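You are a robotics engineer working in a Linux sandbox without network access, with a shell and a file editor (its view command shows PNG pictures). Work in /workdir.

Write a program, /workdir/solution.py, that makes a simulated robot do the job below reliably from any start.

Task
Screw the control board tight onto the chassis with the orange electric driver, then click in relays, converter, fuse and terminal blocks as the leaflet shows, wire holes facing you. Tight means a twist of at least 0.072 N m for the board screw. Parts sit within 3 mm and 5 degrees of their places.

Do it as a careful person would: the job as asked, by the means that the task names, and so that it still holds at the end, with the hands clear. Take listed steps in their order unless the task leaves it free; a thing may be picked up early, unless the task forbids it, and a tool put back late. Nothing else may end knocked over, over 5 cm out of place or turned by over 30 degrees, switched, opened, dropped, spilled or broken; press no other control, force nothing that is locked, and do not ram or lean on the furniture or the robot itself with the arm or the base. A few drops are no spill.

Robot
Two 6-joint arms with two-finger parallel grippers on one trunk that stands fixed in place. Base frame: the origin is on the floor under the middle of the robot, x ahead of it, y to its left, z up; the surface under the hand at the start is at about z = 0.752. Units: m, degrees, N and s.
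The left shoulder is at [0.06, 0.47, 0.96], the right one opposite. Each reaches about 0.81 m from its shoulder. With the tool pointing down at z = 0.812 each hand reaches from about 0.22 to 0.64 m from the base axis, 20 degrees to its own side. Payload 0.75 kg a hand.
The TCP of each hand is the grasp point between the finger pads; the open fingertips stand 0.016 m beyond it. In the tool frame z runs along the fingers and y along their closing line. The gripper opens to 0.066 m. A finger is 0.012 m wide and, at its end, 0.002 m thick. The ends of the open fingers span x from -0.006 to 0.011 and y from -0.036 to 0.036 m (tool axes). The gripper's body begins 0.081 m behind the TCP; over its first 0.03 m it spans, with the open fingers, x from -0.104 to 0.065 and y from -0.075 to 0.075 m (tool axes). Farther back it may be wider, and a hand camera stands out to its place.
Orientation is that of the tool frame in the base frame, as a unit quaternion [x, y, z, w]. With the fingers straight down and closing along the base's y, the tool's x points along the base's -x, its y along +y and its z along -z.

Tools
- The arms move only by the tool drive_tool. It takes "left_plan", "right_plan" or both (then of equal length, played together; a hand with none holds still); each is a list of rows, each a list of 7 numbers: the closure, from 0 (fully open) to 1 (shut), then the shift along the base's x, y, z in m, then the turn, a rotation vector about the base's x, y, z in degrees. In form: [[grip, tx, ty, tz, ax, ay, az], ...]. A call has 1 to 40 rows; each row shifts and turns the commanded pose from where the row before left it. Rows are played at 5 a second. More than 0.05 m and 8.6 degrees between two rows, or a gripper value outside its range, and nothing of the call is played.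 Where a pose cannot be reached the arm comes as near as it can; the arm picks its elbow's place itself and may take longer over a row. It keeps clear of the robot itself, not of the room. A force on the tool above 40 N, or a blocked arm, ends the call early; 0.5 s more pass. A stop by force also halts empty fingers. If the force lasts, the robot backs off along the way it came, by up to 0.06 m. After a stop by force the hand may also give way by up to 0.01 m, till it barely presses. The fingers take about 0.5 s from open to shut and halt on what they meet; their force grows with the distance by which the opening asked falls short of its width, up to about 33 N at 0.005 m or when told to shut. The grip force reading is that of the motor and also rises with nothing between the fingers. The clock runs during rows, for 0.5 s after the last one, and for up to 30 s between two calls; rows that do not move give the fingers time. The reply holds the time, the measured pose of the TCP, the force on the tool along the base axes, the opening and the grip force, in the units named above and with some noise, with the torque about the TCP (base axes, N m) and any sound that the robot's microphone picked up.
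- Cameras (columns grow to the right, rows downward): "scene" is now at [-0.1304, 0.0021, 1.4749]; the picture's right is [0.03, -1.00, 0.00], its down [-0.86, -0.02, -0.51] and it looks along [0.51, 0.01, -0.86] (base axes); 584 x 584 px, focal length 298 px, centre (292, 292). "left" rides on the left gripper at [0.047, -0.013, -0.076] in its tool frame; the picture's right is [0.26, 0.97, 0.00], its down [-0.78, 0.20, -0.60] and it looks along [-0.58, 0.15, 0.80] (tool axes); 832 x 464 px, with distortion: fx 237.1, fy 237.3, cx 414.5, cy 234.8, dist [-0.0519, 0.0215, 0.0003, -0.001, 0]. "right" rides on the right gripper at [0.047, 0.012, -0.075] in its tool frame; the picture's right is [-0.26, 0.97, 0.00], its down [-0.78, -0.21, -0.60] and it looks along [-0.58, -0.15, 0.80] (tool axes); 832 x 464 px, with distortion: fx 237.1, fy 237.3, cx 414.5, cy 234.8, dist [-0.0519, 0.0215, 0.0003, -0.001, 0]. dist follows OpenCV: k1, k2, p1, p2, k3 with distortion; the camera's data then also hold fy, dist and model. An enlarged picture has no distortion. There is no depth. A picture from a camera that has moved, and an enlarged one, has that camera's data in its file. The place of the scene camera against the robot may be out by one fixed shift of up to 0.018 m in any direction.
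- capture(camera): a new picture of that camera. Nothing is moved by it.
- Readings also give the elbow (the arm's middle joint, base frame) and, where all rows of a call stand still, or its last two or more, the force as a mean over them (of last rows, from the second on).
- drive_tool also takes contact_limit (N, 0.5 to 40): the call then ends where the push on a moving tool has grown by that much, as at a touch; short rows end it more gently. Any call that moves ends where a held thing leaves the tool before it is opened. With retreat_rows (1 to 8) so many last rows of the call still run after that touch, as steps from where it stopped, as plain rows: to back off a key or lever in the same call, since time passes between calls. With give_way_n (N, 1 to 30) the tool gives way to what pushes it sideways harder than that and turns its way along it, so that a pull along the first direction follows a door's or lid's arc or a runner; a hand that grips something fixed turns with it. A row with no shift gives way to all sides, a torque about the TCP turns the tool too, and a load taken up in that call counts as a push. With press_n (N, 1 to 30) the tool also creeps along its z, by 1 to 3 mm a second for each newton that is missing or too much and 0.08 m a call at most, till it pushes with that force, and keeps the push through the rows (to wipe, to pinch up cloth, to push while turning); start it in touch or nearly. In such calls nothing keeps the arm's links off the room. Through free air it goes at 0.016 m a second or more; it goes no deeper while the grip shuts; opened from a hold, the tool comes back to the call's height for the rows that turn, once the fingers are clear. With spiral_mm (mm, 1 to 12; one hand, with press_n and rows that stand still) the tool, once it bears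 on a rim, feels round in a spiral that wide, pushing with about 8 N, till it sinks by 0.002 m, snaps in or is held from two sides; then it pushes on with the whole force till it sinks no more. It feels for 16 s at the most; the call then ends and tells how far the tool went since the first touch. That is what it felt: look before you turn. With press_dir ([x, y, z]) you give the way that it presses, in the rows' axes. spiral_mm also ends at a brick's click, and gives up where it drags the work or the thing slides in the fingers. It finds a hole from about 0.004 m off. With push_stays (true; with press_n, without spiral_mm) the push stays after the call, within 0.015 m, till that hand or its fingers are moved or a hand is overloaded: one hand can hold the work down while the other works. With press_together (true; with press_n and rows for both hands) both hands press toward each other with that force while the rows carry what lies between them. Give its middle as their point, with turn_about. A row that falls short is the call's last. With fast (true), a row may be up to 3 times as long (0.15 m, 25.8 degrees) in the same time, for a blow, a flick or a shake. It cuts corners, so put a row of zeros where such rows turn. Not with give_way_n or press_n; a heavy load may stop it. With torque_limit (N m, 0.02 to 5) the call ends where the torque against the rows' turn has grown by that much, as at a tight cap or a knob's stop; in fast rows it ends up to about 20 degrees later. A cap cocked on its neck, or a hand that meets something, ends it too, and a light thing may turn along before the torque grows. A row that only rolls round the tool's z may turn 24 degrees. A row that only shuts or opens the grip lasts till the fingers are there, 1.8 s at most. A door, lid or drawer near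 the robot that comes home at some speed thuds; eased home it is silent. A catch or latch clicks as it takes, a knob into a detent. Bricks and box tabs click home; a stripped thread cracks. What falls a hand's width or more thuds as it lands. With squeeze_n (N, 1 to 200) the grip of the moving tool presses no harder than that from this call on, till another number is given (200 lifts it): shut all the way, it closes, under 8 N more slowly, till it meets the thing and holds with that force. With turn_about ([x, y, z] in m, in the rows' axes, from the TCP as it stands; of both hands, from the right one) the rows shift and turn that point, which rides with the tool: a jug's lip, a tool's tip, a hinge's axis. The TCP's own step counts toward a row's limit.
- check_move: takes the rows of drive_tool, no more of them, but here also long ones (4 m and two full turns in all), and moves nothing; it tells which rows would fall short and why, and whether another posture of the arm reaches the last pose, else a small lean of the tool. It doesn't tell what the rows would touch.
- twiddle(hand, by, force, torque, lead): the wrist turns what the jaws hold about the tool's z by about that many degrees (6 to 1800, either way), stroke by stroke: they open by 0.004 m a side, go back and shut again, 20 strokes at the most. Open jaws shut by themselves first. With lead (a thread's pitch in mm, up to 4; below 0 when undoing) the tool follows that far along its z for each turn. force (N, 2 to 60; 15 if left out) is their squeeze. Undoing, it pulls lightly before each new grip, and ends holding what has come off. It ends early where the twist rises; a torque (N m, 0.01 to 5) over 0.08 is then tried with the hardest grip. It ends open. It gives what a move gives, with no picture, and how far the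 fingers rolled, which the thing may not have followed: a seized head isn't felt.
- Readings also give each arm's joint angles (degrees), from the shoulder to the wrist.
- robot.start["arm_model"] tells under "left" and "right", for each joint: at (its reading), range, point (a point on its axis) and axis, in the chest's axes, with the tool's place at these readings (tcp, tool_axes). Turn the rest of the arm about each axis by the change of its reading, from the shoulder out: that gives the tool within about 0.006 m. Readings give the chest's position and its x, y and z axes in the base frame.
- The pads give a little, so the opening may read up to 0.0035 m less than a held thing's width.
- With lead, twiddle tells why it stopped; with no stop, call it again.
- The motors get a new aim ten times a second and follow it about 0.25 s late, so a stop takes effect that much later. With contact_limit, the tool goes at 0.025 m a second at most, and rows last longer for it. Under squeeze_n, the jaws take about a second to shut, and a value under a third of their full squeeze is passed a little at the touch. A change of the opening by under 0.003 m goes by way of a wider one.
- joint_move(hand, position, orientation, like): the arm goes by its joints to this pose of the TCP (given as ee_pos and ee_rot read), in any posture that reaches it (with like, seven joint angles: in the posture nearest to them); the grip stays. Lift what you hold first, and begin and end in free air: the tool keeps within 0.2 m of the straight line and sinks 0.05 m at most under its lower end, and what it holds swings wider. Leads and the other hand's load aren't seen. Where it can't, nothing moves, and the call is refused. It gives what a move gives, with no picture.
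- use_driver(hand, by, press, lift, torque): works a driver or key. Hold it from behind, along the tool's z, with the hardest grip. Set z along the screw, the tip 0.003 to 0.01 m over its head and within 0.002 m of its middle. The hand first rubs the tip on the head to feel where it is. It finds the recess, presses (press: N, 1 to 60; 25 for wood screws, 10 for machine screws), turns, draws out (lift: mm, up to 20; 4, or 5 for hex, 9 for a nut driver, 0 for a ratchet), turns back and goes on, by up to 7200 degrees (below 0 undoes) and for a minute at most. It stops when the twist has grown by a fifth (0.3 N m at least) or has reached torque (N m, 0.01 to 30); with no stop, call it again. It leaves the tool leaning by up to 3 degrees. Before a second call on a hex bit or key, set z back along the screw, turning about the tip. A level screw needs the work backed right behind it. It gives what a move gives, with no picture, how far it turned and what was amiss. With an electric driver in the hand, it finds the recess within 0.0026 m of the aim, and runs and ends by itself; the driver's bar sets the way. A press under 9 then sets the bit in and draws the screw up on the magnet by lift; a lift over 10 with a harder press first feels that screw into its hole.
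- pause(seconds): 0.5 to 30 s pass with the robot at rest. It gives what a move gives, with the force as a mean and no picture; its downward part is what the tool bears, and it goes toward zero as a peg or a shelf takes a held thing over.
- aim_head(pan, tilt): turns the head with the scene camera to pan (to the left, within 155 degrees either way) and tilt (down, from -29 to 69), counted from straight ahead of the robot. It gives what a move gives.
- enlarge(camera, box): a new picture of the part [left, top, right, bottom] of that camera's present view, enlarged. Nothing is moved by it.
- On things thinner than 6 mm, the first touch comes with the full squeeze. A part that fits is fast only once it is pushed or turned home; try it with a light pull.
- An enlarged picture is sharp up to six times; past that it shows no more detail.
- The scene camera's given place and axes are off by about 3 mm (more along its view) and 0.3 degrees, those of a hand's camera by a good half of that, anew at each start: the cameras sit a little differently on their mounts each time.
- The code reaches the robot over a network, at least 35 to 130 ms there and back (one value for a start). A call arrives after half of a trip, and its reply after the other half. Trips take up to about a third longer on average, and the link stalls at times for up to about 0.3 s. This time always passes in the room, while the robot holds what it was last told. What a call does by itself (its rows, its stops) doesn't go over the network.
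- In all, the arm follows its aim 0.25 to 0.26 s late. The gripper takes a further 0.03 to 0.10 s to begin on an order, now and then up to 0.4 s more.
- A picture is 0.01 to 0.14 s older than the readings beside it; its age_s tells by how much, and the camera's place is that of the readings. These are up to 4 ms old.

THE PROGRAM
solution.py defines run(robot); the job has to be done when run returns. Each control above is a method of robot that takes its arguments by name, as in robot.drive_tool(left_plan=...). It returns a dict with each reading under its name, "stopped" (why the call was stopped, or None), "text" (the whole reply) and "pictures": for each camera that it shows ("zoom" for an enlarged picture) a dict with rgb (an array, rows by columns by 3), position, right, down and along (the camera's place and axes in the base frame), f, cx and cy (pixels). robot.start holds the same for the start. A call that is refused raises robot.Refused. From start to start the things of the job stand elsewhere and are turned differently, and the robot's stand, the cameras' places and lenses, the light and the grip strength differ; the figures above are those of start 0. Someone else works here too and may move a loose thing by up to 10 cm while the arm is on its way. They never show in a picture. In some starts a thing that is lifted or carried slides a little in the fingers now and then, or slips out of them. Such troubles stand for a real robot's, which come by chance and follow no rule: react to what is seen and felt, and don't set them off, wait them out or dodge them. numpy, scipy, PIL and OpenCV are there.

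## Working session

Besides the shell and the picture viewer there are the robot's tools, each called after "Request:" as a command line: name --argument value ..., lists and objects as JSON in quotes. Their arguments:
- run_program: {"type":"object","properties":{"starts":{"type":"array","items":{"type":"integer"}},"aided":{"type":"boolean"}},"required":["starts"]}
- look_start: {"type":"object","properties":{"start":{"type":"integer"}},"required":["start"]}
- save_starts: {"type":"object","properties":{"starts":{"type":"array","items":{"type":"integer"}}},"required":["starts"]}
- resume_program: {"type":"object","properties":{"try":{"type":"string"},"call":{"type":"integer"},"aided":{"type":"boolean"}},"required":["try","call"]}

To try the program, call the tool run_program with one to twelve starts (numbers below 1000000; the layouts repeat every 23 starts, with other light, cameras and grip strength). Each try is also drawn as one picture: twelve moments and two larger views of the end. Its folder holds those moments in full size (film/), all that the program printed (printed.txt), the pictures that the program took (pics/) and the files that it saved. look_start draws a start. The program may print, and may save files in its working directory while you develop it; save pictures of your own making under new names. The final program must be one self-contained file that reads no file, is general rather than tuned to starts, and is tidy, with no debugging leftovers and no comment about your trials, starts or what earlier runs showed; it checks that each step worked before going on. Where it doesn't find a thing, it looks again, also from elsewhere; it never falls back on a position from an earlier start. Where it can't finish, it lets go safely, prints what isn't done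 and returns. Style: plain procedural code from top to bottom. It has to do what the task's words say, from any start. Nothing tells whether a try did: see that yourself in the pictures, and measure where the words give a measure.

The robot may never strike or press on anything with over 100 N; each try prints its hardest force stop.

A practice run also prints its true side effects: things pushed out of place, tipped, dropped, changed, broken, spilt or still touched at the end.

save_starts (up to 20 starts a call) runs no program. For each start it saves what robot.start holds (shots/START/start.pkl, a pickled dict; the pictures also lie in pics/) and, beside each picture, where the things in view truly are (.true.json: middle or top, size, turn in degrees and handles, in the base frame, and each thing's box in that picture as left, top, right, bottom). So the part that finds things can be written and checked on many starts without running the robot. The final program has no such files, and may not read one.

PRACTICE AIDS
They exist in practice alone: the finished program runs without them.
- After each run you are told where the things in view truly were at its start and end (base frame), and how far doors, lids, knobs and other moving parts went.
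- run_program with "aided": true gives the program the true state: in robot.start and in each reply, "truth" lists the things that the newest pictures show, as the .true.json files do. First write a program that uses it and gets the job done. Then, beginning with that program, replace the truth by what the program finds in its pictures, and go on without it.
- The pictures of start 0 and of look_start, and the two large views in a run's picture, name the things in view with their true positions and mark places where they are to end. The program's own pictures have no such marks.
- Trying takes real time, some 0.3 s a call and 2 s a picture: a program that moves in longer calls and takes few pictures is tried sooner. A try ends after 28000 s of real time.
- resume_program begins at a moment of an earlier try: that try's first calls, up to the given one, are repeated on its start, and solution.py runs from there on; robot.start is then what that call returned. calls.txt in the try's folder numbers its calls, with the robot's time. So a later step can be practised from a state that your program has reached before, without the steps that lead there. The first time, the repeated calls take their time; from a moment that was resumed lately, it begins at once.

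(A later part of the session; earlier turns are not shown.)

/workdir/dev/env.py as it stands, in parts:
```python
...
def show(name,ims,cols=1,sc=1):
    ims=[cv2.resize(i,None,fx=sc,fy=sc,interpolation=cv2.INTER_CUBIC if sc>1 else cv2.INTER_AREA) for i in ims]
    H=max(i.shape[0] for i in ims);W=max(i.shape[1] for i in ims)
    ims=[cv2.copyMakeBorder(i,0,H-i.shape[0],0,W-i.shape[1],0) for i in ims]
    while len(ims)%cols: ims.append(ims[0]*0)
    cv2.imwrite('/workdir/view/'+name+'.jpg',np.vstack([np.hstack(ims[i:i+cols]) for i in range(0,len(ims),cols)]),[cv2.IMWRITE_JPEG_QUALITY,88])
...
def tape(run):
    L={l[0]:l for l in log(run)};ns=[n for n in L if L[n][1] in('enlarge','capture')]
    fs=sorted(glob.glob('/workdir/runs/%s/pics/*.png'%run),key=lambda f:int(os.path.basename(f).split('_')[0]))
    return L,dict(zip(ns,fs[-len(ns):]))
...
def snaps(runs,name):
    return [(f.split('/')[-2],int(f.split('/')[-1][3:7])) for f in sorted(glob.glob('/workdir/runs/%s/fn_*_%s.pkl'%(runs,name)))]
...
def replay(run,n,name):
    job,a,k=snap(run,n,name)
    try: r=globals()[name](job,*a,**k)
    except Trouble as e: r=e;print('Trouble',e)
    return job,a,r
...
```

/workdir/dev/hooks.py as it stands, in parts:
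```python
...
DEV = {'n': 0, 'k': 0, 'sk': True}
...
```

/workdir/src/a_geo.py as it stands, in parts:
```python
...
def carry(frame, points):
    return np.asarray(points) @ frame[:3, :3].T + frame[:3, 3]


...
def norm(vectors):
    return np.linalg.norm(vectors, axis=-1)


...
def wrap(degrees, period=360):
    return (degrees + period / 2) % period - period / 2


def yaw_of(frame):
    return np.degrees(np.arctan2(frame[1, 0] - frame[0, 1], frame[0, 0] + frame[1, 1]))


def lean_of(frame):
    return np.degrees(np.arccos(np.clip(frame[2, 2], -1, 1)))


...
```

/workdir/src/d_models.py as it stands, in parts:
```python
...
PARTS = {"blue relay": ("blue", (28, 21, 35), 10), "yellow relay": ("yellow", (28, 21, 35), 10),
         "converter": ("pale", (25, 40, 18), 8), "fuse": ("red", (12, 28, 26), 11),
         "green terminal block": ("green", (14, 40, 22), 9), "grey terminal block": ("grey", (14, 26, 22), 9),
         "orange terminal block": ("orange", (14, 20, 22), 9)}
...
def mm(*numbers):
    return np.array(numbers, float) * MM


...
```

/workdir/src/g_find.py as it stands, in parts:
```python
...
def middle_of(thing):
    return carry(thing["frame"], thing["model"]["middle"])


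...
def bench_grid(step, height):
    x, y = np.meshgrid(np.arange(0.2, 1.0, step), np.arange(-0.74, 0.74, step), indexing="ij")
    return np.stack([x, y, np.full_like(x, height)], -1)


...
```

```bash
cd /workdir; cat src/j_steps.py; cat dev/hooks.py dev/full.py dev/env.py
```

```text
# ------------------------------------------------------------------ the steps of the job

def ring_is_whole(picture, frame):
    """Whether the white ring round the screw hole at this frame shows all round."""
    pixels = project(picture, carry(frame, circle_edges(0 * Z, 4 * MM, "white", 36)[:, AT]))
    return np.all(sample(picture["free"], pixels) > 250) and np.ptp(tone(sample(picture["rgb"], pixels))[:, 0]) < 0.35


def see_seated(job, thing, seat, sigma):
    """Look at a thing that the hand has just left; returns how far it lies from its seat, as a twist."""
    model, blockers = thing["model"], blockers_for(job, [thing])
    point = carry(seat, model["middle"])
    room = around(point, model["radius"] + 0.008)
    near = [arm for arm in job["arms"] if norm(hand_frame(arm)[:3, 3] - point) < 0.3]
    pictures = pinned(job, [scene_picture(job, room)] + [hand_picture(job, arm, room, 900) for arm in near], point)
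    if thing["kind"] in PARTS:
        pictures = close_views(pictures, model, point)
    found = search(pictures, model, seat, sigma, blockers, point)
    note("seated", thing["kind"], found["hits"], found["share"], twist_between(seat, found["frame"], point) / spread(1, 1))  # DEV
    for picture in pictures: sketch(job, picture, model, found["frame"], blockers)  # DEV
    for picture in pictures if thing["kind"] == "screw" else (): note("ring", ring_is_whole(picture, shifted(seat, Z * 0.011)))  # DEV
    mirrors = thing["kind"] == "screw" and not any(ring_is_whole(each, shifted(seat, Z * 0.011)) for each in pictures)
    if found["share"] < (0.15 if mirrors else 0.33):
        thing["frame"] = None
        raise Trouble("the " + thing["kind"] + " isn't where the hand left it")
    thing["frame"] = found["frame"]
    return twist_between(seat, found["frame"], point)


def on_board(job, x, y, z):
    """A frame on the board as it sits, or will sit, on the chassis."""
    board = things_of(job, "board")[0]
    frame = board["frame"] if board["seat"] else things_of(job, "chassis")[0]["frame"] @ pose(mm(0, 0, 19.8))
    return frame @ pose(mm(x, y, z))


def all_round(frame, step):
    return [frame @ upright(0 * Z, yaw) for yaw in range(0, 360, step)]


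def seats_at(job, kind, place):
    """The frames that a screw or part may have at a place on the board when the hand lets go of it."""
    if kind == "screw":
        return all_round(on_board(job, *place, -7), 30)
    return all_round(on_board(job, *place, SOCKET_FLOOR), 360 if "terminal" in kind else 180)


def put_aside(job, thing, board):
    """Move a small thing to a place from which it can go to the board later."""
    kind, ways = thing["kind"], ways_to_take(job, thing)
    places = SCREW_HOLES[2:] if kind == "screw" else [(x, y) for other, x, y in SOCKETS if other == kind]
    if ways and take(job, ways[0]):
        note("plan", kind, middle_of(thing), "early cost", ways[0]["cost"], "pitch", 180 - lean_of(ways[0]["grip"]), "skew", skew_of(kind, ways[0]["grip"]))  # DEV
        plan = plan_with_stop(job, room_for(job, thing, board), [way_in_hand(ways[0]["arm"])],
                              [seat for place in places for seat in seats_at(job, kind, place)])
        if plan is None:
            raise Trouble("there is no room for the " + kind)
        put_down(job, plan["arm"], [plan["stop"]])


def least_cost(job, thing, extra=(), without=()):
    """How hard a thing is to take with these solids added to the bench and these things gone from it."""
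    ways = ways_to_take(dict(job, things=standing(job, without)), thing, extra)
    return ways[0]["cost"] if ways else OUT_OF_REACH


def fetch_out(job):
    """Put aside those screws and parts that the board would cut off from the hands, and what is in their way."""
    board = placed(MODELS["board"]["solids"], on_board(job, 0, 0, 0))
    parts = [box for kind, x, y in SOCKETS for box in placed(MODELS[kind]["solids"], seats_at(job, kind, (x, y))[0])]
    for _ in range(8):
        small = [thing for kind in ("screw", *PARTS) for thing in loose_things(job, kind)]
        to_move = []
        for i, thing in enumerate(small):
            earlier = [other for other in small[:i] if other["kind"].split()[-1] != thing["kind"].split()[-1]]
            later = least_cost(job, thing, board + ([] if thing["kind"] == "screw" else parts), earlier)
            now = least_cost(job, thing) if later > 4 else later
            if now < later - 1:
                to_move.append(thing)
            elif later >= OUT_OF_REACH:
                to_move += [other for other in small if 0 < norm(middle_of(other) - middle_of(thing)) < 0.14
                            and least_cost(job, thing, without=[other]) < OUT_OF_REACH][:1]
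        if not to_move:
            return
        put_aside(job, to_move[0], board)


def seat_board(job):
    seat = on_board(job, 0, 0, 0)
    arm = fetch(job, "board", [seat])
    seat, watcher = bring_over(job, arm, [seat], 0.008)
    for _ in range(5):
        settle(job, arm, hand_for(arm, seat, 0.012), MM)
        push(job, arm, hand_for(arm, seat), 2, 2)
        if norm(twist_between(seat, measure_load(job, arm, watcher)) / spread(2, 1.2)) < 1:
            break
        glide(job, arm, hand_for(arm, seat, 0.016), learn=False)
        measure_load(job, arm, watcher)
    else:
        raise Trouble("the board doesn't go over its pins")
    board = let_go(job, arm)
    if norm(see_seated(job, board, seat, spread(1.5, 1)) / spread(1.6, 1)) > 1:
        raise Trouble("the board doesn't lie flat on its posts")
    board["seat"] = "chassis"


def set_screw(job, hole):
    """Stand a screw in a hole of the board."""
    seats = seats_at(job, "screw", hole)
    arm = fetch(job, "screw", seats)
    seat, watcher = bring_over(job, arm, seats, 0.007)
    for _ in range(3):
        feel_in(job, arm, watcher, shifted(seat, Z * 0.007), 0.6 * MM)
        push(job, arm, hand_for(arm, seat), 0.5)
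        if (load_frame(arm) - seat)[2, 3] < 2.5 * MM:
            break
    else:
        raise Trouble("the screw doesn't go down its hole")
    screw = let_go(job, arm)
    miss = see_seated(job, screw, shifted(seat, -Z * 4 * MM), spread((0.7, 0.7, 2), 2))
    if norm(miss[:2]) > 2 * MM or miss[2] > 7 * MM:
        raise Trouble("the screw doesn't stand in its hole")
    screw["seat"] = hole


def driver_seats(job, hole):
    return all_round(on_board(job, *hole, 3), 10)


def take_driver(job, tasks):
    """Take the driver by the grip that suits most of the tasks, each of which is a list of seats."""
    for _ in range(4):
        if not loose_things(job, "driver"):
            hunt(job, "driver")
        driver = things_of(job, "driver")[0]
        room = room_for(job, driver)

        def onward(way):
            efforts = np.array([best_seat(room, way["arm"], way["grip"], way["width"], seats)[0] for seats in tasks])
            height = 0.195 if efforts.max() > 6 else 0.165
            return np.minimum(efforts, 8).sum() + abs(carry(way["grip"], PAD)[2] - height) / 0.03

        plan = cheapest(ways_to_take(job, driver), onward)
        if plan is None:
            break
        note("driver plan", plan["arm"]["name"], plan["cost"], carry(plan["grip"], PAD), 180 - lean_of(plan["grip"]), [round(best_seat(room, plan["arm"], plan["grip"], plan["width"], seats)[0], 1) for seats in tasks])  # DEV
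        if take(job, plan):
            return plan["arm"]
    raise Trouble("no hand can get at the driver")


def plan_hand_over(job, giver, seats):
    """Where the driver is held out, and the other hand's grip on it that reaches one of the seats."""
    taker, driver, width = other_arm(job, giver), giver["load"], giver["width"]
    room, best = room_for(job, driver), None
    ways = [{"cost": best_seat(room, taker, grip, width, seats)[0], "grip": grip} for grip, _ in grips_for("driver", np.eye(4))]
    ways.sort(key=lambda way: way["cost"])
    for x in (0.28, 0.36, 0.44):
        for place in all_round(pose((x, 0, MAT + 0.07)), 15):
            giving = effort(room, giver, hand_for(giver, place), 0.066)
            if giving < (best["cost"] if best else OUT_OF_REACH):
                solids = arm_solids(dict(giver, opening=0.066), joints_for(giver, hand_for(giver, place)))
                beside = room_for(job, driver, [(centre, half + 5 * MM) for centre, half in solids])
                way = cheapest(ways, lambda way: giving + effort(beside, taker, place @ way["grip"], 0.066),
                               best["cost"] if best else OUT_OF_REACH)
                best = dict(way, place=place) if way else best
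    if best is None:
        raise Trouble("the hands can't pass the driver on")
    note("hand over", best["cost"], best["place"][:3, 3], yaw_of(best["place"]), carry(best["grip"], PAD), best["grip"][:3, 2])  # DEV
    return best["place"], best["grip"]


def hand_over(job, giver, seats):
    taker, driver = other_arm(job, giver), giver["load"]
    place, grip = plan_hand_over(job, giver, seats)
    park(job, taker)
    travel(job, giver, joints_for(giver, hand_for(giver, place)))
    measure_load(job, giver)
    settle(job, giver, hand_for(giver, place), 2 * MM)
    travel(job, taker, joints_for(taker, backed_off("driver", place @ grip), joints_for(taker, place @ grip)))
    sight(job, taker)
    picture = hand_picture(job, taker, around(carry(place, driver["model"]["middle"]), 0.09))
    found = search([picture], driver["model"], load_frame(giver), spread(2, 0.7), centre=carry(place @ grip, PAD))
    note("offered", found["hits"], found["share"], twist_between(load_frame(giver), found["frame"], carry(place @ grip, PAD)) / spread(1, 1))  # DEV
    sketch(job, picture, driver["model"], found["frame"])  # DEV
    driver["frame"] = found["frame"] if found["share"] > 0.5 else load_frame(giver)
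    settle(job, taker, driver["frame"] @ grip, 1.5 * MM)
    close_on(job, taker, driver, grip, giver["width"])
    let_go(job, giver)
    park(job, giver)
    measure_load(job, taker)
    return taker


def driver_hand(job, tasks):
    """The arm that holds the driver so that it reaches the first of the tasks."""
    arm = next((arm for arm in job["arms"] if arm["load"]), None) or take_driver(job, tasks)
    room = room_for(job, arm["load"])
    if best_seat(room, arm, inverse(arm["hold"]), arm["width"], tasks[0])[0] > 9:
        arm = hand_over(job, arm, tasks[0])
    return arm


def drive(job, arm, seat):
    """Press the driver on the screw, which makes it run, till the screw is down, has twisted back and sinks no more.
    Returns that twist, or 0."""
    board = seat[2, 3] - 0.003
    push(job, arm, hand_for(arm, seat, 2.5 * MM), 3, 0)
    heights, twists = [load_frame(arm)[2, 3] - board], [0.0]
    for count in range(28):
        reply = push(job, arm, hand_for(arm, seat, heights[-1] - 3.3 * MM), 7, 0)
        heights.append(load_frame(arm)[2, 3] - board)
        twists.append(reply[arm["name"] + "_ft_torque"][2])
        note("drive", heights[-1] * 1000, reply[arm["name"] + "_ft_torque"])  # DEV
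        twist = max(twists[-5:-1]) - np.clip(np.median(twists), 0, 0.07)
        if count > 1 and twist > 0.13 and heights[-1] < 2.3 * MM and heights[-3] - heights[-1] < 0.4 * MM:
            return twist
        if count > 4 and heights[-7] - heights[-1] < 0.5 * MM or heights[-1] < -2 * MM:
            break
    return 0.0


def tighten(job, hole):
    if not any(screw["seat"] == hole for screw in things_of(job, "screw")):
        set_screw(job, hole)
    screws = [screw for screw in things_of(job, "screw") if screw["seat"] and not screw["tight"]]
    screws.sort(key=lambda screw: screw["seat"] != hole)
    tasks = [driver_seats(job, screw["seat"]) for screw in screws]
    arm = driver_hand(job, tasks)
    seat, watcher = bring_over(job, arm, tasks[0], 0.007)
    for _ in range(4):
        measure_tip(job, arm, watcher)
        settle(job, arm, hand_for(arm, seat, 0.009), MM)
        twist = drive(job, arm, seat)
        glide(job, arm, shifted(hand_frame(arm), Z * 0.016), learn=False)
        if twist:
            print("The screw at", hole, "is tight: it twists back with", round(twist, 2), "N m.")
            screws[0]["tight"], screws[0]["frame"] = True, on_board(job, *hole, -16)
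            return
        measure_load(job, arm, watcher)
        glide(job, arm, hand_for(arm, seat, 0.013))
    raise Trouble("the screw doesn't get tight")


def return_driver(job):
    home = things_of(job, "driver")[0]["home"]
    seats = [upright(carry(home, Z * 0.05) - Z * 0.05, yaw_of(home) + yaw) for yaw in (0, 10, -10, 20, -20)]
    arm = driver_hand(job, [seats])
    seat, _ = bring_over(job, arm, seats, 0.064, watched=False)
    feel_in(job, arm, None, shifted(seat, Z * 0.063), 1.5 * MM)
    glide(job, arm, hand_for(arm, seat, 0.05), learn=False)
    if (load_frame(arm) - seat)[2, 3] > 0.056:
        raise Trouble("the driver doesn't go down its holder")
    glide(job, arm, hand_for(arm, seat, -MM), learn=False)
    driver = let_go(job, arm)
    if norm(see_seated(job, driver, seat, spread(3, 1.5)) / spread(15, 15)) > 1:
        raise Trouble("the driver doesn't stand in its holder")


def click_in(job, kind, x, y):
    seats = seats_at(job, kind, (x, y))
    depth = (PARTS[kind][2] - SOCKET_FLOOR) * MM
    arm = fetch(job, kind, seats)
    seat, watcher = bring_over(job, arm, seats, depth)
    job["heard"] = ""
    for _ in range(3):
        stir_in(job, arm, watcher, shifted(seat, Z * depth))
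        for force, stir in ((11, 0), (14, 2.5), (19, 0), (24, 2.5)):
            push(job, arm, hand_for(arm, seat), force, 2, stir * MM)
            if has_clicked(job):
                break
        push(job, arm, hand_for(arm, seat), 2)
        if has_clicked(job):
            break
        glide(job, arm, hand_for(arm, seat, depth + 0.008), learn=False)
        measure_load(job, arm, watcher)
    else:
        raise Trouble("the " + kind + " doesn't click in")
    part = let_go(job, arm, False)
    if norm(see_seated(job, part, seat, spread(1, 2)) / spread(2, 4)) > 1 or not has_clicked(job):
        raise Trouble("the " + kind + " doesn't sit home")
    part["seat"], part["frame"] = (x, y), seat

import pickle, time, sys, os, glob
np.set_printoptions(precision=2, suppress=True, linewidth=220)
DEV = {'n': 0, 'k': 0, 'sk': True}
def note(*a):
    print('[%d]' % DEV['n'], *['%.3g' % x if isinstance(x, (float, np.floating)) else x for x in a])
def draw(pic, model, frame, im=None, sc=1, blockers=()):
    if im is None: im = cv2.resize(np.clip(pic['rgb'][:, :, ::-1], 0, 255).astype(np.uint8), None, fx=sc, fy=sc, interpolation=cv2.INTER_CUBIC)
    keep, found, n, w = match_edges(pic, model, frame, 3, blockers)
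    uv = project(pic, carry(frame, model['edges'][keep, AT]))
    for a, b, c in zip(uv, found, w):
        ok = c > 0.3 and norm(a - b) < 1.3
        cv2.circle(im, tuple((((a + .5) * sc - .5) * 8).round().astype(int).tolist()), 7, (255, 0, 255) if ok else (0, 0, 255), -1, cv2.LINE_AA, 3)
    return im
def sketch(job, pic, model, frame, blockers=()):
    if isinstance(DEV['sk'], list): DEV['sk'].append(draw(pic, model, frame, blockers=blockers))
    elif DEV['sk']:
        DEV['k'] += 1
        cv2.imwrite('sk_%04d_%03d.jpg' % (DEV['n'], DEV['k']), draw(pic, model, frame, blockers=blockers), [cv2.IMWRITE_JPEG_QUALITY, 85])
class Rec:
    def __init__(s, robot):
        s.robot = robot; s.start = robot.start; s.Refused = robot.Refused; s.r = robot.start; s.f = open('log2.pkl', 'wb'); s.truth = list(robot.start.get('truth', []))
    def __getattr__(s, name):
        def call(**k):
            t = time.time(); r = getattr(s.robot, name)(**k); DEV['n'] += 1
            if 'left_ee_pos' in r: s.r = r
            if r.get('truth'): s.truth = r['truth']
            pickle.dump((DEV['n'], name, k, {a: b for a, b in r.items() if a != 'pictures'}, time.time() - t), s.f); s.f.flush()
            extra = {a: b for a, b in r.items() if not a.startswith(('left', 'right', 'chest', 'head')) and 'times;' not in a and a not in ('t', 'text', 'pictures', 'truth', 'taken', 'stops so far') and b is not None}
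            if 'out of reach' in r.get('text', ''): extra['oor'] = [l for l in r['text'].split('\n') if 'out of reach' in l]
            if extra: print('   #', DEV['n'], name, extra)
            return r
        return call
class Slim(pickle.Pickler):
    def persistent_id(s, o):
        if isinstance(o, dict):
            for k, m in MODELS.items():
                if o is m: return ('m', k)
        if isinstance(o, Rec): return ('r', 0)
        if isinstance(o, np.ndarray) and o.size > 200000: return ('a', o.shape)
class Fat(pickle.Unpickler):
    def persistent_load(s, p): return MODELS[p[1]] if p[0] == 'm' else None if p[0] == 'r' else np.full(p[1], 255, np.uint8)
def save(job, tag):
    Slim(open('job_%04d_%s.pkl' % (DEV['n'], tag.replace(' ', '_')), 'wb')).dump((job, DEV['n']))
    note('saved', tag, 't=%.0f' % job['robot'].r['t'], 'cpu=%.0f' % time.process_time())
def snapped(f):
    def g(job, *a, **k):
        if isinstance(job['robot'], Rec): Slim(open('fn_%04d_%s.pkl' % (DEV['n'], f.__name__), 'wb')).dump((job, a, k))
        return f(job, *a, **k)
    return g
for _n in ('look_closely', 'measure_load', 'see_seated', 'sight', 'survey', 'take'): globals()[_n] = snapped(globals()[_n])
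def load(robot, pattern):
    job, DEV['n'] = Fat(open(sorted(glob.glob('/workdir/runs/' + pattern))[-1], 'rb')).load()
    job['robot'] = robot
    for a in job['arms']: a['rest'][:3, :3] = Rotation.from_matrix(a['rest'][:3, :3]).as_matrix()
    for t in job['things']:
        if t['kind'] in MODELS: t['model'] = MODELS[t['kind']]
    return job
def begin(robot):
    sys.stdout = open('out.txt', 'w', buffering=1)
    return Rec(robot)
def sketch_all(job, p):
    if DEV['sk'] is False: return
    im = None
    for t in standing(job)[1:]: im = draw(p, t['model'], t['frame'], im, 1, blockers_for(job, [t]))
    if isinstance(DEV['sk'], list): return DEV['sk'].append(im)
    cv2.imwrite('survey_%04d.jpg' % DEV['n'], im)

import traceback, json
def run(robot):
    real = sys.stdout
    robot = begin(robot)
    cfg = json.load(open('/workdir/dev/cfg.json'))
    if robot.start['t'] > 0: job = load(robot, cfg['resume'])
    else: job = new_job(robot); job['at'] = 0
    steps = steps_of(job)[:cfg.get('upto', 99)]
    try:
        if robot.start['t'] > 0 and cfg.get('tidy'): tidy_up(job)
        while job['at'] < len(steps):
            note('STEP', job['at'], steps[job['at']][0])
            if not attempt(job, *steps[job['at']]): break
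            job['at'] += 1; save(job, 'step%02d' % job['at'])
        stand_down(job)
    except Exception:
        traceback.print_exc(file=sys.stdout); save(job, 'crash')
    save(job, 'end')
    sys.stdout = real
    print('done', job['at'], 'of', len(steps))
    print(''.join([l for l in open('out.txt') if l.startswith(('While', 'Traceback'))][:8]))
import glob,sys
sys.path.insert(0,'/workdir/dev')
for f in sorted(glob.glob('/workdir/src/[a-z]_*.py'))+['/workdir/dev/hooks.py']: exec(compile(open(f).read(),f,'exec'))
DEV['sk']=False
def bgr(p): return np.clip(p['rgb'][:,:,::-1],0,255).astype(np.uint8)
def show(name,ims,cols=1,sc=1):
    ims=[cv2.resize(i,None,fx=sc,fy=sc,interpolation=cv2.INTER_CUBIC if sc>1 else cv2.INTER_AREA) for i in ims]
    H=max(i.shape[0] for i in ims);W=max(i.shape[1] for i in ims)
    ims=[cv2.copyMakeBorder(i,0,H-i.shape[0],0,W-i.shape[1],0) for i in ims]
    while len(ims)%cols: ims.append(ims[0]*0)
    cv2.imwrite('/workdir/view/'+name+'.jpg',np.vstack([np.hstack(ims[i:i+cols]) for i in range(0,len(ims),cols)]),[cv2.IMWRITE_JPEG_QUALITY,88])
def pk(p): return Fat(open(sorted(glob.glob('/workdir/runs/'+p))[-1],'rb')).load()
def log(run):
    f=open(sorted(glob.glob('/workdir/runs/'+run+'/log2.pkl'))[-1],'rb');L=[]
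    while True:
        try: L.append(pickle.load(f))
        except EOFError: return L
def adjust(make,P,pics,frame,sig=spread(0.3,0.05),reaches=(10,8,6,5,4,3,3),free=None,prior=0.05,blockers=()):
    """fit the numbers P of a model make(**P); each picture may shift by sig"""
    ks=free or list(P);P=dict(P);F0=frame if isinstance(frame,list) else [frame]*len(pics);T=list(F0)
    for reach in reaches:
        M=make(**P);D=[]
        for k in ks:
            e=make(**dict(P,**{k:P[k]+1e-4}))['edges'];D.append((e[:,AT]-M['edges'][:,AT])/1e-4 if len(e)==len(M['edges']) else 0*M['edges'][:,AT])
        D=np.stack(D,-1);H=np.eye(len(ks))*prior;g=np.zeros(len(ks));sh=[]
        for i,pic in enumerate(pics):
            r=fit([pic],M,T[i],sig,(reach,),blockers,prior=F0[i]);T[i]=F=r['frame'];sh.append(r['share'])
            keep,found,n,w=match_edges(pic,M,F,reach,blockers)
            if not len(keep): continue
            pts=carry(F,M['edges'][keep,AT]);loc=carry(inverse(pic['frame']),pts)
            pull=(np.c_[n,-(n*loc[:,:2]).sum(1)/loc[:,2]]*pic['f']/loc[:,2:])@pic['frame'][:3,:3].T
            A=np.c_[pull,np.cross(pts-F0[i][:3,3],pull)];B=np.einsum('ni,nik->nk',pull@F[:3,:3],D[keep]);m=((found-project(pic,pts))*n).sum(1)
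            w=w/(1+(m/(reach/2.5))**2)**2
            U=np.linalg.inv(A.T@(A*w[:,None])+np.diag(sig**-2.));W=B.T@(A*w[:,None])
            H+=B.T@(B*w[:,None])-W@U@W.T;g+=B.T@(w*m)-W@U@(A.T@(w*m)-twist_between(F0[i],F)/sig**2)
        for k,d in zip(ks,np.linalg.solve(H,g)): P[k]+=d
    print({k:round(float(P[k]),2) for k in ks},np.array(sh))
    return P,T
def cast(pic,uv,point,normal):
    e=pic['frame'][:3,3];w=rays(pic,uv);return e+w*(((point-e)@normal)/(w@normal))[...,None]
import json
def fromfile(f,frame,g):
    p=json.load(open(f[:-4]+'.json'));p['rgb']=cv2.imread(f)[:,:,::-1];return as_picture(p,given_frame(p) if frame is None else frame,g)
def rectify(p,F,z,xr,yr,s=8):
    xs=np.arange(xr[1],xr[0],-1/s);ys=np.arange(yr[1],yr[0],-1/s);A,B=np.meshgrid(xs,ys,indexing='ij')
    im=np.clip(255*(np.clip(sample(p['rgb'],project(p,carry(F,np.stack([A,B,A*0+z],-1)*MM))),0,255)/255)**.6,0,255).astype(np.uint8)[:,:,::-1].copy()
    for x in range(int(np.ceil(xr[0]/10))*10,xr[1],10): v=int((xr[1]-x)*s);im[v:v+1,::5]=(255,0,255);cv2.putText(im,str(x),(0,v),0,.4,(0,255,255))
    for y in range(int(np.ceil(yr[0]/10))*10,yr[1],10): u=int((yr[1]-y)*s);im[::5,u:u+1]=(255,0,255);cv2.putText(im,str(y),(u,10),0,.4,(0,255,255))
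    return im

import functools,io,contextlib
@functools.lru_cache(None)
def tape(run):
    L={l[0]:l for l in log(run)};ns=[n for n in L if L[n][1] in('enlarge','capture')]
    fs=sorted(glob.glob('/workdir/runs/%s/pics/*.png'%run),key=lambda f:int(os.path.basename(f).split('_')[0]))
    return L,dict(zip(ns,fs[-len(ns):]))
class Tape:
    Refused=KeyError
    def __init__(s,run): s.L,s.P=tape(run)
    def __getattr__(s,name):
        def call(**k):
            DEV['n']+=1;n=DEV['n'];assert s.L[n][1]==name,(n,name,s.L[n][1]);r=dict(s.L[n][3])
            if n in s.P:
                assert k['camera']==s.L[n][2]['camera']
                p=json.load(open(s.P[n][:-4]+'.json'));p['rgb']=cv2.imread(s.P[n])[:,:,::-1];r['pictures']={'zoom':p,k['camera']:p}
            return r
        return call
def snaps(runs,name):
    return [(f.split('/')[-2],int(f.split('/')[-1][3:7])) for f in sorted(glob.glob('/workdir/runs/%s/fn_*_%s.pkl'%(runs,name)))]
def snap(run,n,name):
    n=max(m for _,m in snaps(run,name) if m<=n)
    job,a,k=pk('%s/fn_%04d_%s.pkl'%(run,n,name));job['robot']=Tape(run);DEV['n']=n
    return job,a,k
def replay(run,n,name):
    job,a,k=snap(run,n,name)
    try: r=globals()[name](job,*a,**k)
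    except Trouble as e: r=e;print('Trouble',e)
    return job,a,r
def quiet(): return contextlib.redirect_stdout(io.StringIO())
def true_at(run,n,name,near=None):
    L=tape(run)[0]
    for m in range(n,0,-1):
        T=[t for t in (L[m][3].get('truth') or [] if m in L else []) if name in t['name'] and (near is None or norm(np.array(t['centre'])-near)<0.05)]
        if T: return T[0] if near is None else min(T,key=lambda t:norm(np.array(t['centre'])-near))
```

```bash
cd /workdir; cat dev/sub.py dev/tfind.py; nproc; ls runs/026_start47; python3 - <<'E'
exec(open('dev/env.py').read())
L=tape('026_start47')[0]
for n in L:
    if L[n][3].get('truth'): T=L[n][3]['truth']; print(n,len(T))
    if L[n][1]=='capture': TT=L[n][3]['truth']
for t in TT: print({k:v for k,v in t.items() if k in('name','centre','size','turned')})
E
```

```text
def sub(p,*pairs):
    s=open('/workdir/'+p).read()
    for a,b in zip(pairs[::2],pairs[1::2]):
        assert s.count(a)==1,(p,a,s.count(a))
        s=s.replace(a,b)
    open('/workdir/'+p,'w').write(s)
import re
def fn(p,name,text):
    """replace a whole top-level function"""
    s=open('/workdir/'+p).read()
    m=re.search(r'^def '+name+r'\(.*?(?=\n\n\n|\n*\Z)',s,re.S|re.M);assert m,name
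    s=s[:m.start()]+text.strip('\n')+s[m.end():] if text else s[:m.start()].rstrip('\n')+s[m.end():]
    open('/workdir/'+p,'w').write(s)
exec(open('/workdir/dev/env.py').read())
import io,contextlib
NAMES={'white converter':'converter','red fuse carrier':'fuse','board screw':'screw','control board':'board','control chassis':'chassis','electric cross screwdriver':'driver'}
def fresh(p):
    job={'arms':[],'misses':[],'scene':dict(p),'things':[new_thing('bench',np.eye(4),{'solids':[solid(0*Z,(3,3,MAT))]})]}
    job['things']+=[new_thing(k) for k in MODELS for _ in range(4 if k=='screw' else 2 if k.endswith(' relay') else 1)]
    return job
ims=[]
for f in sys.argv[1:]:
    d=pickle.load(open(f,'rb'));g=mat_gains(d['big']['rgb']);p=as_picture(d['big'],given_frame(d['big']),g)
    T=list({(t['name'],tuple(t['centre'])):t for t in d['truth']+d['truth0']}.values())
    job=fresh(p);t0=time.time();o=io.StringIO()
    with contextlib.redirect_stdout(o): map_mat(job,p);find_missing(job,p)
    open('/tmp/find_%s.txt'%f.split('/')[-2],'w').write(o.getvalue())
    out=[];E=[]
    for t in job['things'][1:]:
        if t['frame'] is None: out.append('MISSING '+t['kind']);continue
        c=[x for x in T if NAMES.get(x['name'],x['name'])==t['kind']]
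        if not c: continue
        m=middle_of(t) if t['kind']!='screw' else carry(t['frame'],mm(0,0,10));x=min(c,key=lambda x:norm(x['centre']-m));E.append(((m-x['centre'])*1000,t,x))
    off=np.median([e[0] for e in E],0)*[1,1,0]
    for e,t,x in E:
        e=e-off;dy=0 if t['kind']=='screw' else wrap(yaw_of(t['frame'])-x['yaw']-90,360 if 'block' in t['kind'] or t['kind']=='board' else 180)
        if t['model']['size']>.05: e[2]=0
        if norm(e)>4 or (abs(dy)>3 and not (abs(dy)>177 and t['marks'][0]<.5)) or abs(lean_of(t['frame'])-x['tilt'])>4 or (t['kind'] in PARTS and (t['marks'][1]<.5 )): out.append('%s %s yaw %.0f lean %.0f/%d %s'%(t['kind'],e.round(1),dy,lean_of(t['frame']),x['tilt'],t['marks']))
    B=bench_grid(.004,0)[job['bench']>0]
    print(f.split('/')[-2],B.min(0)[:2],B.max(0)[:2],'%.1fs'%(time.time()-t0),off.round(1),*out,sep=' | ')
    im=None
    for t in job['things'][1:]:
        if t['frame'] is not None: im=draw(p,t['model'],t['frame'],im,1,blockers_for(job,[t]))
    cv2.imwrite('/workdir/view/find_%s.jpg'%f.split('/')[-2],im)
    for t in things_of(job,'screw'):
        if t['frame'] is not None:
            v=cut_out(p,around(middle_of(t),.008),500);ims.append(cv2.resize(draw(v,t['model'],t['frame'],None,4),(190,190)));cv2.putText(ims[-1],'%s %d'%(f.split('/')[-2][9:],lean_of(t['frame'])),(2,14),0,.5,(0,255,255))
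show('screws_'+sys.argv[1].split('/')[-2],ims,8)
2
calls.txt
film
film.png
fn_0006_survey.pkl
job_0017_step01.pkl
log2.pkl
out.txt
pics
printed.txt
solution.py
survey_0017.jpg
1 16
2 16
3 16
4 14
5 14
6 14
7 14
8 14
9 14
10 14
11 14
12 14
13 14
14 14
15 14
16 14
17 14
18 16
19 16
20 16
21 16
22 16
23 16
24 16
25 16
26 16
27 16
28 16
29 14
30 16
31 16
32 16
33 16
34 16
35 16
36 16
37 16
38 16
39 16
40 16
41 14
{'name': 'control board', 'centre': [0.448, 0.295, 0.775], 'size': [0.22, 0.15, 0.03]}
{'name': 'board screw', 'centre': [0.377, -0.092, 0.75], 'size': [0.009, 0.009, 0.02]}
{'name': 'board screw', 'centre': [0.458, -0.408, 0.75], 'size': [0.009, 0.009, 0.02]}
{'name': 'board screw', 'centre': [0.368, 0.062, 0.75], 'size': [0.009, 0.009, 0.02]}
{'name': 'board screw', 'centre': [0.44, -0.443, 0.75], 'size': [0.009, 0.009, 0.02]}
{'name': 'blue relay', 'centre': [0.688, 0.117, 0.757], 'size': [0.021, 0.028, 0.035]}
{'name': 'yellow relay', 'centre': [0.398, 0.012, 0.757], 'size': [0.021, 0.028, 0.035]}
{'name': 'yellow relay', 'centre': [0.75, 0.306, 0.757], 'size': [0.021, 0.028, 0.035]}
{'name': 'blue relay', 'centre': [0.614, 0.486, 0.757], 'size': [0.021, 0.028, 0.035]}
{'name': 'white converter', 'centre': [0.626, 0.346, 0.753], 'size': [0.04, 0.025, 0.018]}
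{'name': 'red fuse carrier', 'centre': [0.535, 0.497, 0.753], 'size': [0.028, 0.012, 0.026]}
{'name': 'grey terminal block', 'centre': [0.45, -0.238, 0.751], 'size': [0.026, 0.014, 0.022]}
{'name': 'green terminal block', 'centre': [0.507, -0.213, 0.755], 'size': [0.04, 0.014, 0.022]}
{'name': 'orange terminal block', 'centre': [0.366, -0.14, 0.751], 'size': [0.02, 0.014, 0.022]}
```

```bash
cd /workdir; cat > dev/tsurvey.py <<'E'
exec(open('/workdir/dev/env.py').read())
NAMES={'white converter':'converter','red fuse carrier':'fuse','board screw':'screw','control board':'board','control chassis':'chassis','electric cross screwdriver':'driver'}
for pat in sys.argv[1:]:
  for run in sorted({r for r,n in snaps(pat,'survey')}):
    n=snaps(run,'survey')[0][1]
    if n>20: continue
    t0=time.time();o=io.StringIO();DEV['sk']=[]
    with contextlib.redirect_stdout(o): job,a,r=replay(run,n,'survey')
    cv2.imwrite('/workdir/view/find_%s.jpg'%run,DEV['sk'][-1])
    open('/tmp/find_%s.txt'%run,'w').write(o.getvalue())
    L=tape(run)[0]
    T=list({(t['name'],tuple(t['centre'])):t for m in L if m<45 for t in L[m][3].get('truth') or []}.values())
    out=[];E=[]
    for t in job['things'][1:]:
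        if t['frame'] is None: out.append('MISSING '+t['kind']);continue
        c=[x for x in T if NAMES.get(x['name'],x['name'])==t['kind']]
        if not c: continue
        m=middle_of(t) if t['kind']!='screw' else carry(t['frame'],mm(0,0,10));x=min(c,key=lambda x:norm(x['centre']-m));E.append(((m-x['centre'])*1000,t,x))
    off=np.median([e[0] for e in E],0)*[1,1,0] if E else np.zeros(3)
    for e,t,x in E:
        e=e-off;dy=0 if t['kind']=='screw' else wrap(yaw_of(t['frame'])-x['yaw']-90,360 if 'block' in t['kind'] or t['kind']=='board' else 180)
        if t['model']['size']>.05: e[2]=0
        if norm(e)>4 or (abs(dy)>3 and not (abs(dy)>177 and t['marks'][0]<.5)) or abs(lean_of(t['frame'])-x['tilt'])>4 or (t['kind'] in PARTS and (t['marks'][1]<.5 )): out.append('%s %s yaw %.0f lean %.0f/%d %s'%(t['kind'],e.round(1),dy,lean_of(t['frame']),x['tilt'],t['marks']))
    B=bench_grid(.004,0)[job['bench']>0]
    print(run,B.min(0)[:2],B.max(0)[:2],'%.1fs'%(time.time()-t0),off.round(1),*out,sep=' | ')
E
python3 dev/tsurvey.py '026*' > /tmp/a.txt & python3 dev/tsurvey.py '025*' '019*' > /tmp/b.txt; wait; cat /tmp/a.txt /tmp/b.txt
```

```text
026_start47 | [ 0.34 -0.66] | [1.   0.65] | 6.2s | [ 0.6 -2.8  0. ] | leaflet [-22.   0.   0.] yaw -0 lean 0/0 [0. 0.] | relay tray [5.3 1.4 0. ] yaw -0 lean 0/0 [0. 0.]
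026_start50 | [ 0.24 -0.72] | [0.95 0.6 ] | 7.1s | [ 5.2 -5.5 -0. ] | leaflet [-22.2  -2.7   0. ] yaw -1 lean 0/0 [0. 0.] | relay tray [4.8 2.  0. ] yaw -0 lean 0/0 [0. 0.]
026_start51 | [ 0.28 -0.66] | [1.   0.66] | 6.6s | [ 1.1  0.9 -0. ] | leaflet [-22.9  -2.1   0. ] yaw -0 lean 0/0 [0. 0.] | terminal tray [ 4.3 -1.6  0. ] yaw -0 lean 0/0 [0. 0.]
026_start52 | [ 0.34 -0.71] | [1.   0.62] | 5.9s | [3.4 2.6 0. ] | leaflet [-21.5  -5.1   0. ] yaw -1 lean 0/0 [0. 0.] | relay tray [4.6 1.4 0. ] yaw -0 lean 0/0 [0. 0.]
026_start53 | [ 0.24 -0.6 ] | [0.95 0.72] | 6.7s | [ 5.9  3.  -0. ] | leaflet [-22.    2.9   0. ] yaw 1 lean 0/0 [0. 0.]
026_start54 | [ 0.23 -0.71] | [0.94 0.6 ] | 6.3s | [ 1.7 -6.5 -0. ] | leaflet [-21.6  -3.8   0. ] yaw -1 lean 0/0 [0. 0.] | relay tray [6.  1.3 0. ] yaw -0 lean 0/0 [0. 0.]
026_start57 | [ 0.28 -0.55] | [0.99 0.74] | 8.0s | [-0.7  4.  -0. ] | MISSING leaflet | terminal tray [ 4.6 -1.7  0. ] yaw 0 lean 0/0 [0. 0.] | blue relay [ 0.7  2.9 -3.5] yaw 0 lean 0/0 [1. 1.] | yellow relay [ 0.   3.2 -3.5] yaw 1 lean 0/0 [0.78 1.  ] | screw [200.    4.7  -6.3] yaw 0 lean 82/0 [0. 0.]
026_start61 | [ 0.28 -0.64] | [0.99 0.66] | 5.8s | [ 0.9  4.2 -0. ] | leaflet [-21.1   0.9   0. ] yaw 0 lean 0/0 [0. 0.] | relay tray [4.1 0.4 0. ] yaw -0 lean 0/0 [0. 0.]
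025_start46 | [ 0.24 -0.72] | [0.95 0.6 ] | 6.0s | [ 2.8 -6.3 -0. ] | relay tray [6.  1.5 0. ] yaw -1 lean 0/0 [0. 0.]
025_start49 | [ 0.28 -0.65] | [0.98 0.66] | 6.2s | [-4.7  2.4 -0. ] | MISSING leaflet | terminal tray [ 6.6 -1.7  0. ] yaw 0 lean 0/0 [0. 0.] | yellow relay [-3.8 -1.4  0.5] yaw 0 lean 0/0 [1. 1.] | screw [438.3 193.9  -6.3] yaw 0 lean 82/0 [0. 0.]
025_start52 | [ 0.34 -0.71] | [1.   0.62] | 5.8s | [3.3 2.6 0. ] | relay tray [4.7 1.5 0. ] yaw -0 lean 0/0 [0. 0.]
025_start55 | [ 0.28 -0.55] | [0.99 0.74] | 6.6s | [-2.   2.9  0. ] | driver [3.7 2.1 0. ] yaw -0 lean 0/0 [0. 0.] | leaflet [-20.9  -1.7   0. ] yaw -0 lean 0/0 [0. 0.] | terminal tray [ 7.  -1.2  0. ] yaw 1 lean 0/0 [0. 0.] | orange terminal block [ 4.4 -1.6 -0. ] yaw -1 lean 0/0 [1. 1.] | screw [ 4.  -0.7  0. ] yaw 0 lean 0/0 [0. 0.]
```

```bash
cd /workdir; grep -E "screw|leaflet|relay|tray" /tmp/find_026_start57.txt | cut -c1-150; python3 - <<'E'
exec(open('dev/env.py').read())
im=cv2.imread('view/find_026_start57.jpg');print(im.shape)
show('a',[im],1,0.6)
L=tape('026_start57')[0]
T=list({(t['name'],tuple(t['centre'])):t for m in L for t in L[m][3].get('truth') or []}.values())
for t in T: print(t['name'],t['centre'],t['size'],t['yaw'],t['tilt'])
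E
```

```text
[17]   try terminal tray [ 0.47 -0.23  0.74] 88 0.989 1.4
[17] found terminal tray [ 468.91 -217.79  744.  ] 0.214 0.186 88 0.989 1.4
[17]   try relay tray [ 0.46 -0.23  0.74] 16 0.229 0.681
[17]   try relay tray [ 0.79 -0.07  0.74] 17 0.243 0.694
[17]   try relay tray [0.54 0.46 0.74] 27 0.551 0.961
[17]   try relay tray [0.98 0.55 0.74] 31 0.337 0.786
[17]   try relay tray [ 0.98 -0.34  0.74] 32 0.348 0.797
[17] found relay tray [482.07 405.93 744.  ] 83.5 0.0616 27 0.551 0.961
[17]   try screw plate [0.53 0.4  0.75] 20 0.435 0.735
[17]   try screw plate [0.79 0.22 0.75] 28 0.326 0.654
[17]   try screw plate [0.79 0.13 0.75] 12 0.143 0.483
[17]   try screw plate [ 0.36 -0.17  0.75] 79 0.898 1.19
[17]   try screw plate [ 0.79 -0.09  0.75] 25 0.362 0.683
[17] found screw plate [ 355.11 -167.77  746.  ] 0.0837 0.0307 79 0.898 1.19
[17]   try blue relay [0.57 0.57 0.76] 82 0.976 1.86
[17]   try blue relay [0.73 0.5  0.76] 57 1 1.91
[17] found blue relay [729.5  503.77 757.5 ] 32.5 0.1 57 1 1.91
[17] found blue relay [566.01 566.82 757.5 ] 69.1 0.101 82 0.976 1.86
[17] marks blue relay 0 -1 0.802 0.0906
[17] marks blue relay 2 1 0.581 0.72
[17] marks blue relay 0 -1 0.667 0.128
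[17] marks blue relay 2 1 0.622 0.703
[17]   try yellow relay [0.56 0.52 0.76] 76 0.962 1.91
[17]   try yellow relay [0.57 0.43 0.76] 75 0.938 1.93
[17] found yellow relay [561.4 430.  761.5] -36.7 0.104 75 0.938 1.93
[17] found yellow relay [558.35 516.13 757.5 ] 95.5 0.0646 76 0.962 1.91
[17] marks yellow relay 0 -1 0.257 0.145
[17] marks yellow relay 2 1 0.658 0.832
[17] marks yellow relay 0 -1 0.389 0.138
[17] marks yellow relay 2 1 0.638 0.778
[17]   try screw [ 0.78 -0.07  0.75] 9 0.474 0.847
[17]   try screw [0.81 0.03 0.75] 17 0.654 0.906
[17]   try screw [ 0.79 -0.04  0.75] 8 0.5 0.53
[17]   try screw [ 0.73 -0.14  0.75] 6 0.3 0.763
[17]   try screw [ 0.74 -0.09  0.75] 7 0.412 0.832
[17]   try screw [0.71 0.27 0.75] 13 0.542 0.905
[17]   try screw [0.8  0.14 0.75] 15 0.682 0.79
[17]   try screw [ 0.74 -0.07  0.75] 9 0.474 0.7
[17]   try screw [0.82 0.25 0.75] 15 0.652 0.837
[17]   try screw [0.78 0.08 0.75] 9 0.562 0.713
[17]   try screw [ 0.34 -0.33  0.75] 19 0.792 1.33
[17]   try screw [0.56 0.58 0.75] 10 0.435 0.828
[17]   try screw [0.77 0.23 0.75] 14 0.667 0.72
[17]   try screw [0.78 0.19 0.75] 14 0.636 0.749
[17]   try screw [ 0.43 -0.08  0.75] 16 0.8 1.25
[17]   try screw [ 0.67 -0.13  0.75] 7 0.368 0.854
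[17]   try screw [0.62 0.02 0.75] 17 0.85 1.28
[17]   try screw [0.76 0.22 0.75] 12 0.6 0.702
[17] found screw [ 338.68 -333.47  752.  ] -1.21 0.0106 19 0.792 1.33
[17] found screw [623.72  23.44 752.  ] 0.898 0.00431 17 0.85 1.28
[17] found screw [428.79 -76.58 752.  ] 0.475 0.0167 16 0.8 1.25
[17] found screw [822.57  26.86 744.  ] -112 82 17 0.654 0.906
(1168, 2920, 3)
control board [0.384, 0.392, 0.775] [0.22, 0.15, 0.03] -93.0 0
board screw [0.624, 0.02, 0.75] [0.009, 0.009, 0.02] -70.0 0
board screw [0.43, -0.08, 0.75] [0.009, 0.009, 0.02] 51.0 0
board screw [0.339, -0.335, 0.75] [0.009, 0.009, 0.02] -23.0 0
board screw [0.597, -0.001, 0.75] [0.009, 0.009, 0.02] -52.0 13
blue relay [0.733, 0.499, 0.757] [0.021, 0.028, 0.035] 124.0 0
yellow relay [0.565, 0.426, 0.761] [0.021, 0.028, 0.035] 53.0 0
yellow relay [0.559, 0.509, 0.761] [0.021, 0.028, 0.035] 5.0 0
blue relay [0.566, 0.56, 0.761] [0.021, 0.028, 0.035] 159.0 0
white converter [0.632, 0.105, 0.749] [0.04, 0.025, 0.018] -67.0 0
red fuse carrier [0.672, 0.436, 0.753] [0.028, 0.012, 0.026] -132.0 0
grey terminal block [0.341, 0.027, 0.751] [0.026, 0.014, 0.022] -31.0 0
green terminal block [0.542, -0.235, 0.751] [0.04, 0.014, 0.022] -127.0 0
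orange terminal block [0.615, -0.108, 0.751] [0.02, 0.014, 0.022] -174.0 0
terminal tray [0.465, -0.22, 0.744] [0.23, 0.08, 0.009] -90.0 0
control chassis [0.48, 0.1, 0.765] [0.25, 0.17, 0.027] -90.0 0
electric cross screwdriver [0.624, -0.188, 0.899] [0.042, 0.042, 0.134] -90.0 0Traceback (most recent call last):
  File "<stdin>", line 6, in <module>
KeyError: 'size'
```

View /workdir/view/a.jpg

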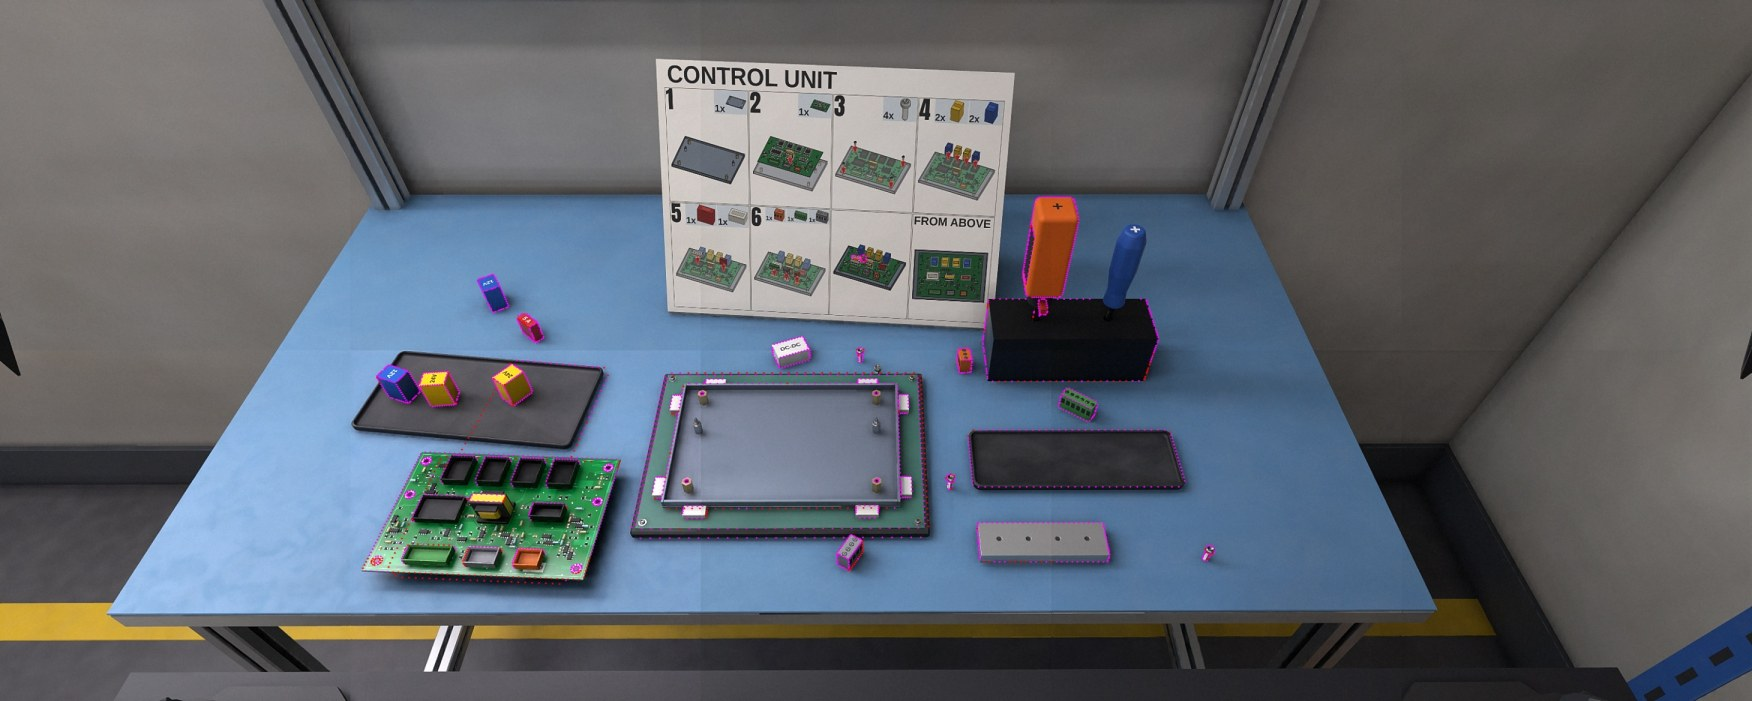

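```bash
cd /workdir; python3 - <<'E'
exec(open('dev/env.py').read())
for run in sorted({r for r,n in snaps('02[56]*','survey')}):
    L=tape(run)[0]
    T=list({(t['name'],tuple(t['centre'])):t for m in L if m<45 for t in L[m][3].get('truth') or []}.values())
    print(run,[(t['name'],t['centre'],t.get('size'),t['yaw']) for t in T if t['name'] in('relay tray','leaflet')])
E
ls shots | head -30; grep -h -o '"name": "[a-z ]*"' shots/*/pics/*.true.json | sort | uniq -c
```

```text
025_start46 [('relay tray', [0.55, 0.295, 0.744], [0.26, 0.125, 0.009], -89.0)]
025_start49 [('relay tray', [0.585, 0.32, 0.744], [0.26, 0.125, 0.009], -90.0)]
025_start52 [('relay tray', [0.635, 0.27, 0.744], [0.26, 0.125, 0.009], -90.0)]
025_start55 [('relay tray', [0.619, 0.439, 0.744], [0.26, 0.125, 0.009], -91.0), ('leaflet', [0.817, 0.052, 0.873], [0.42, 0.193, 0.265], -77.0)]
026_start47 [('relay tray', [0.635, 0.32, 0.744], [0.26, 0.125, 0.009], -90.0), ('leaflet', [0.837, 0.014, 0.873], [0.42, 0.193, 0.265], -93.0)]
026_start50 [('relay tray', [0.526, 0.292, 0.744], [0.26, 0.125, 0.009], -84.0), ('leaflet', [0.776, -0.091, 0.873], [0.42, 0.193, 0.265], -85.0)]
026_start51 [('relay tray', [0.573, 0.313, 0.744], [0.26, 0.125, 0.009], -93.0), ('leaflet', [0.806, -0.001, 0.873], [0.42, 0.193, 0.265], -81.0)]
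026_start52 [('relay tray', [0.635, 0.27, 0.744], [0.26, 0.125, 0.009], -90.0), ('leaflet', [0.872, -0.02, 0.873], [0.42, 0.193, 0.265], -78.0)]
026_start53 [('relay tray', [0.532, 0.367, 0.744], [0.26, 0.125, 0.009], -90.0), ('leaflet', [0.77, 0.118, 0.873], [0.42, 0.193, 0.265], -97.0)]
026_start54 [('relay tray', [0.535, 0.27, 0.744], [0.26, 0.125, 0.009], -90.0), ('leaflet', [0.756, -0.071, 0.873], [0.42, 0.193, 0.265], -82.0)]
026_start57 [('leaflet', [0.79, 0.053, 0.873], [0.42, 0.193, 0.265], -95.0)]
026_start61 [('relay tray', [0.585, 0.32, 0.744], [0.26, 0.125, 0.009], -90.0), ('leaflet', [0.808, 0.082, 0.873], [0.42, 0.193, 0.265], -95.0)]
0
1
10
11
12
13
14
15
16
17
18
19
2
20
21
22
3
4
5
6
7
8
9
    138 "name": "blue relay"
    237 "name": "board screw"
     69 "name": "control board"
     60 "name": "control chassis"
     54 "name": "electric cross screwdriver"
     69 "name": "green terminal block"
     69 "name": "grey terminal block"
     66 "name": "orange terminal block"
     69 "name": "red fuse carrier"
     27 "name": "relay tray"
     24 "name": "terminal tray"
     69 "name": "white converter"
    138 "name": "yellow relay"
```

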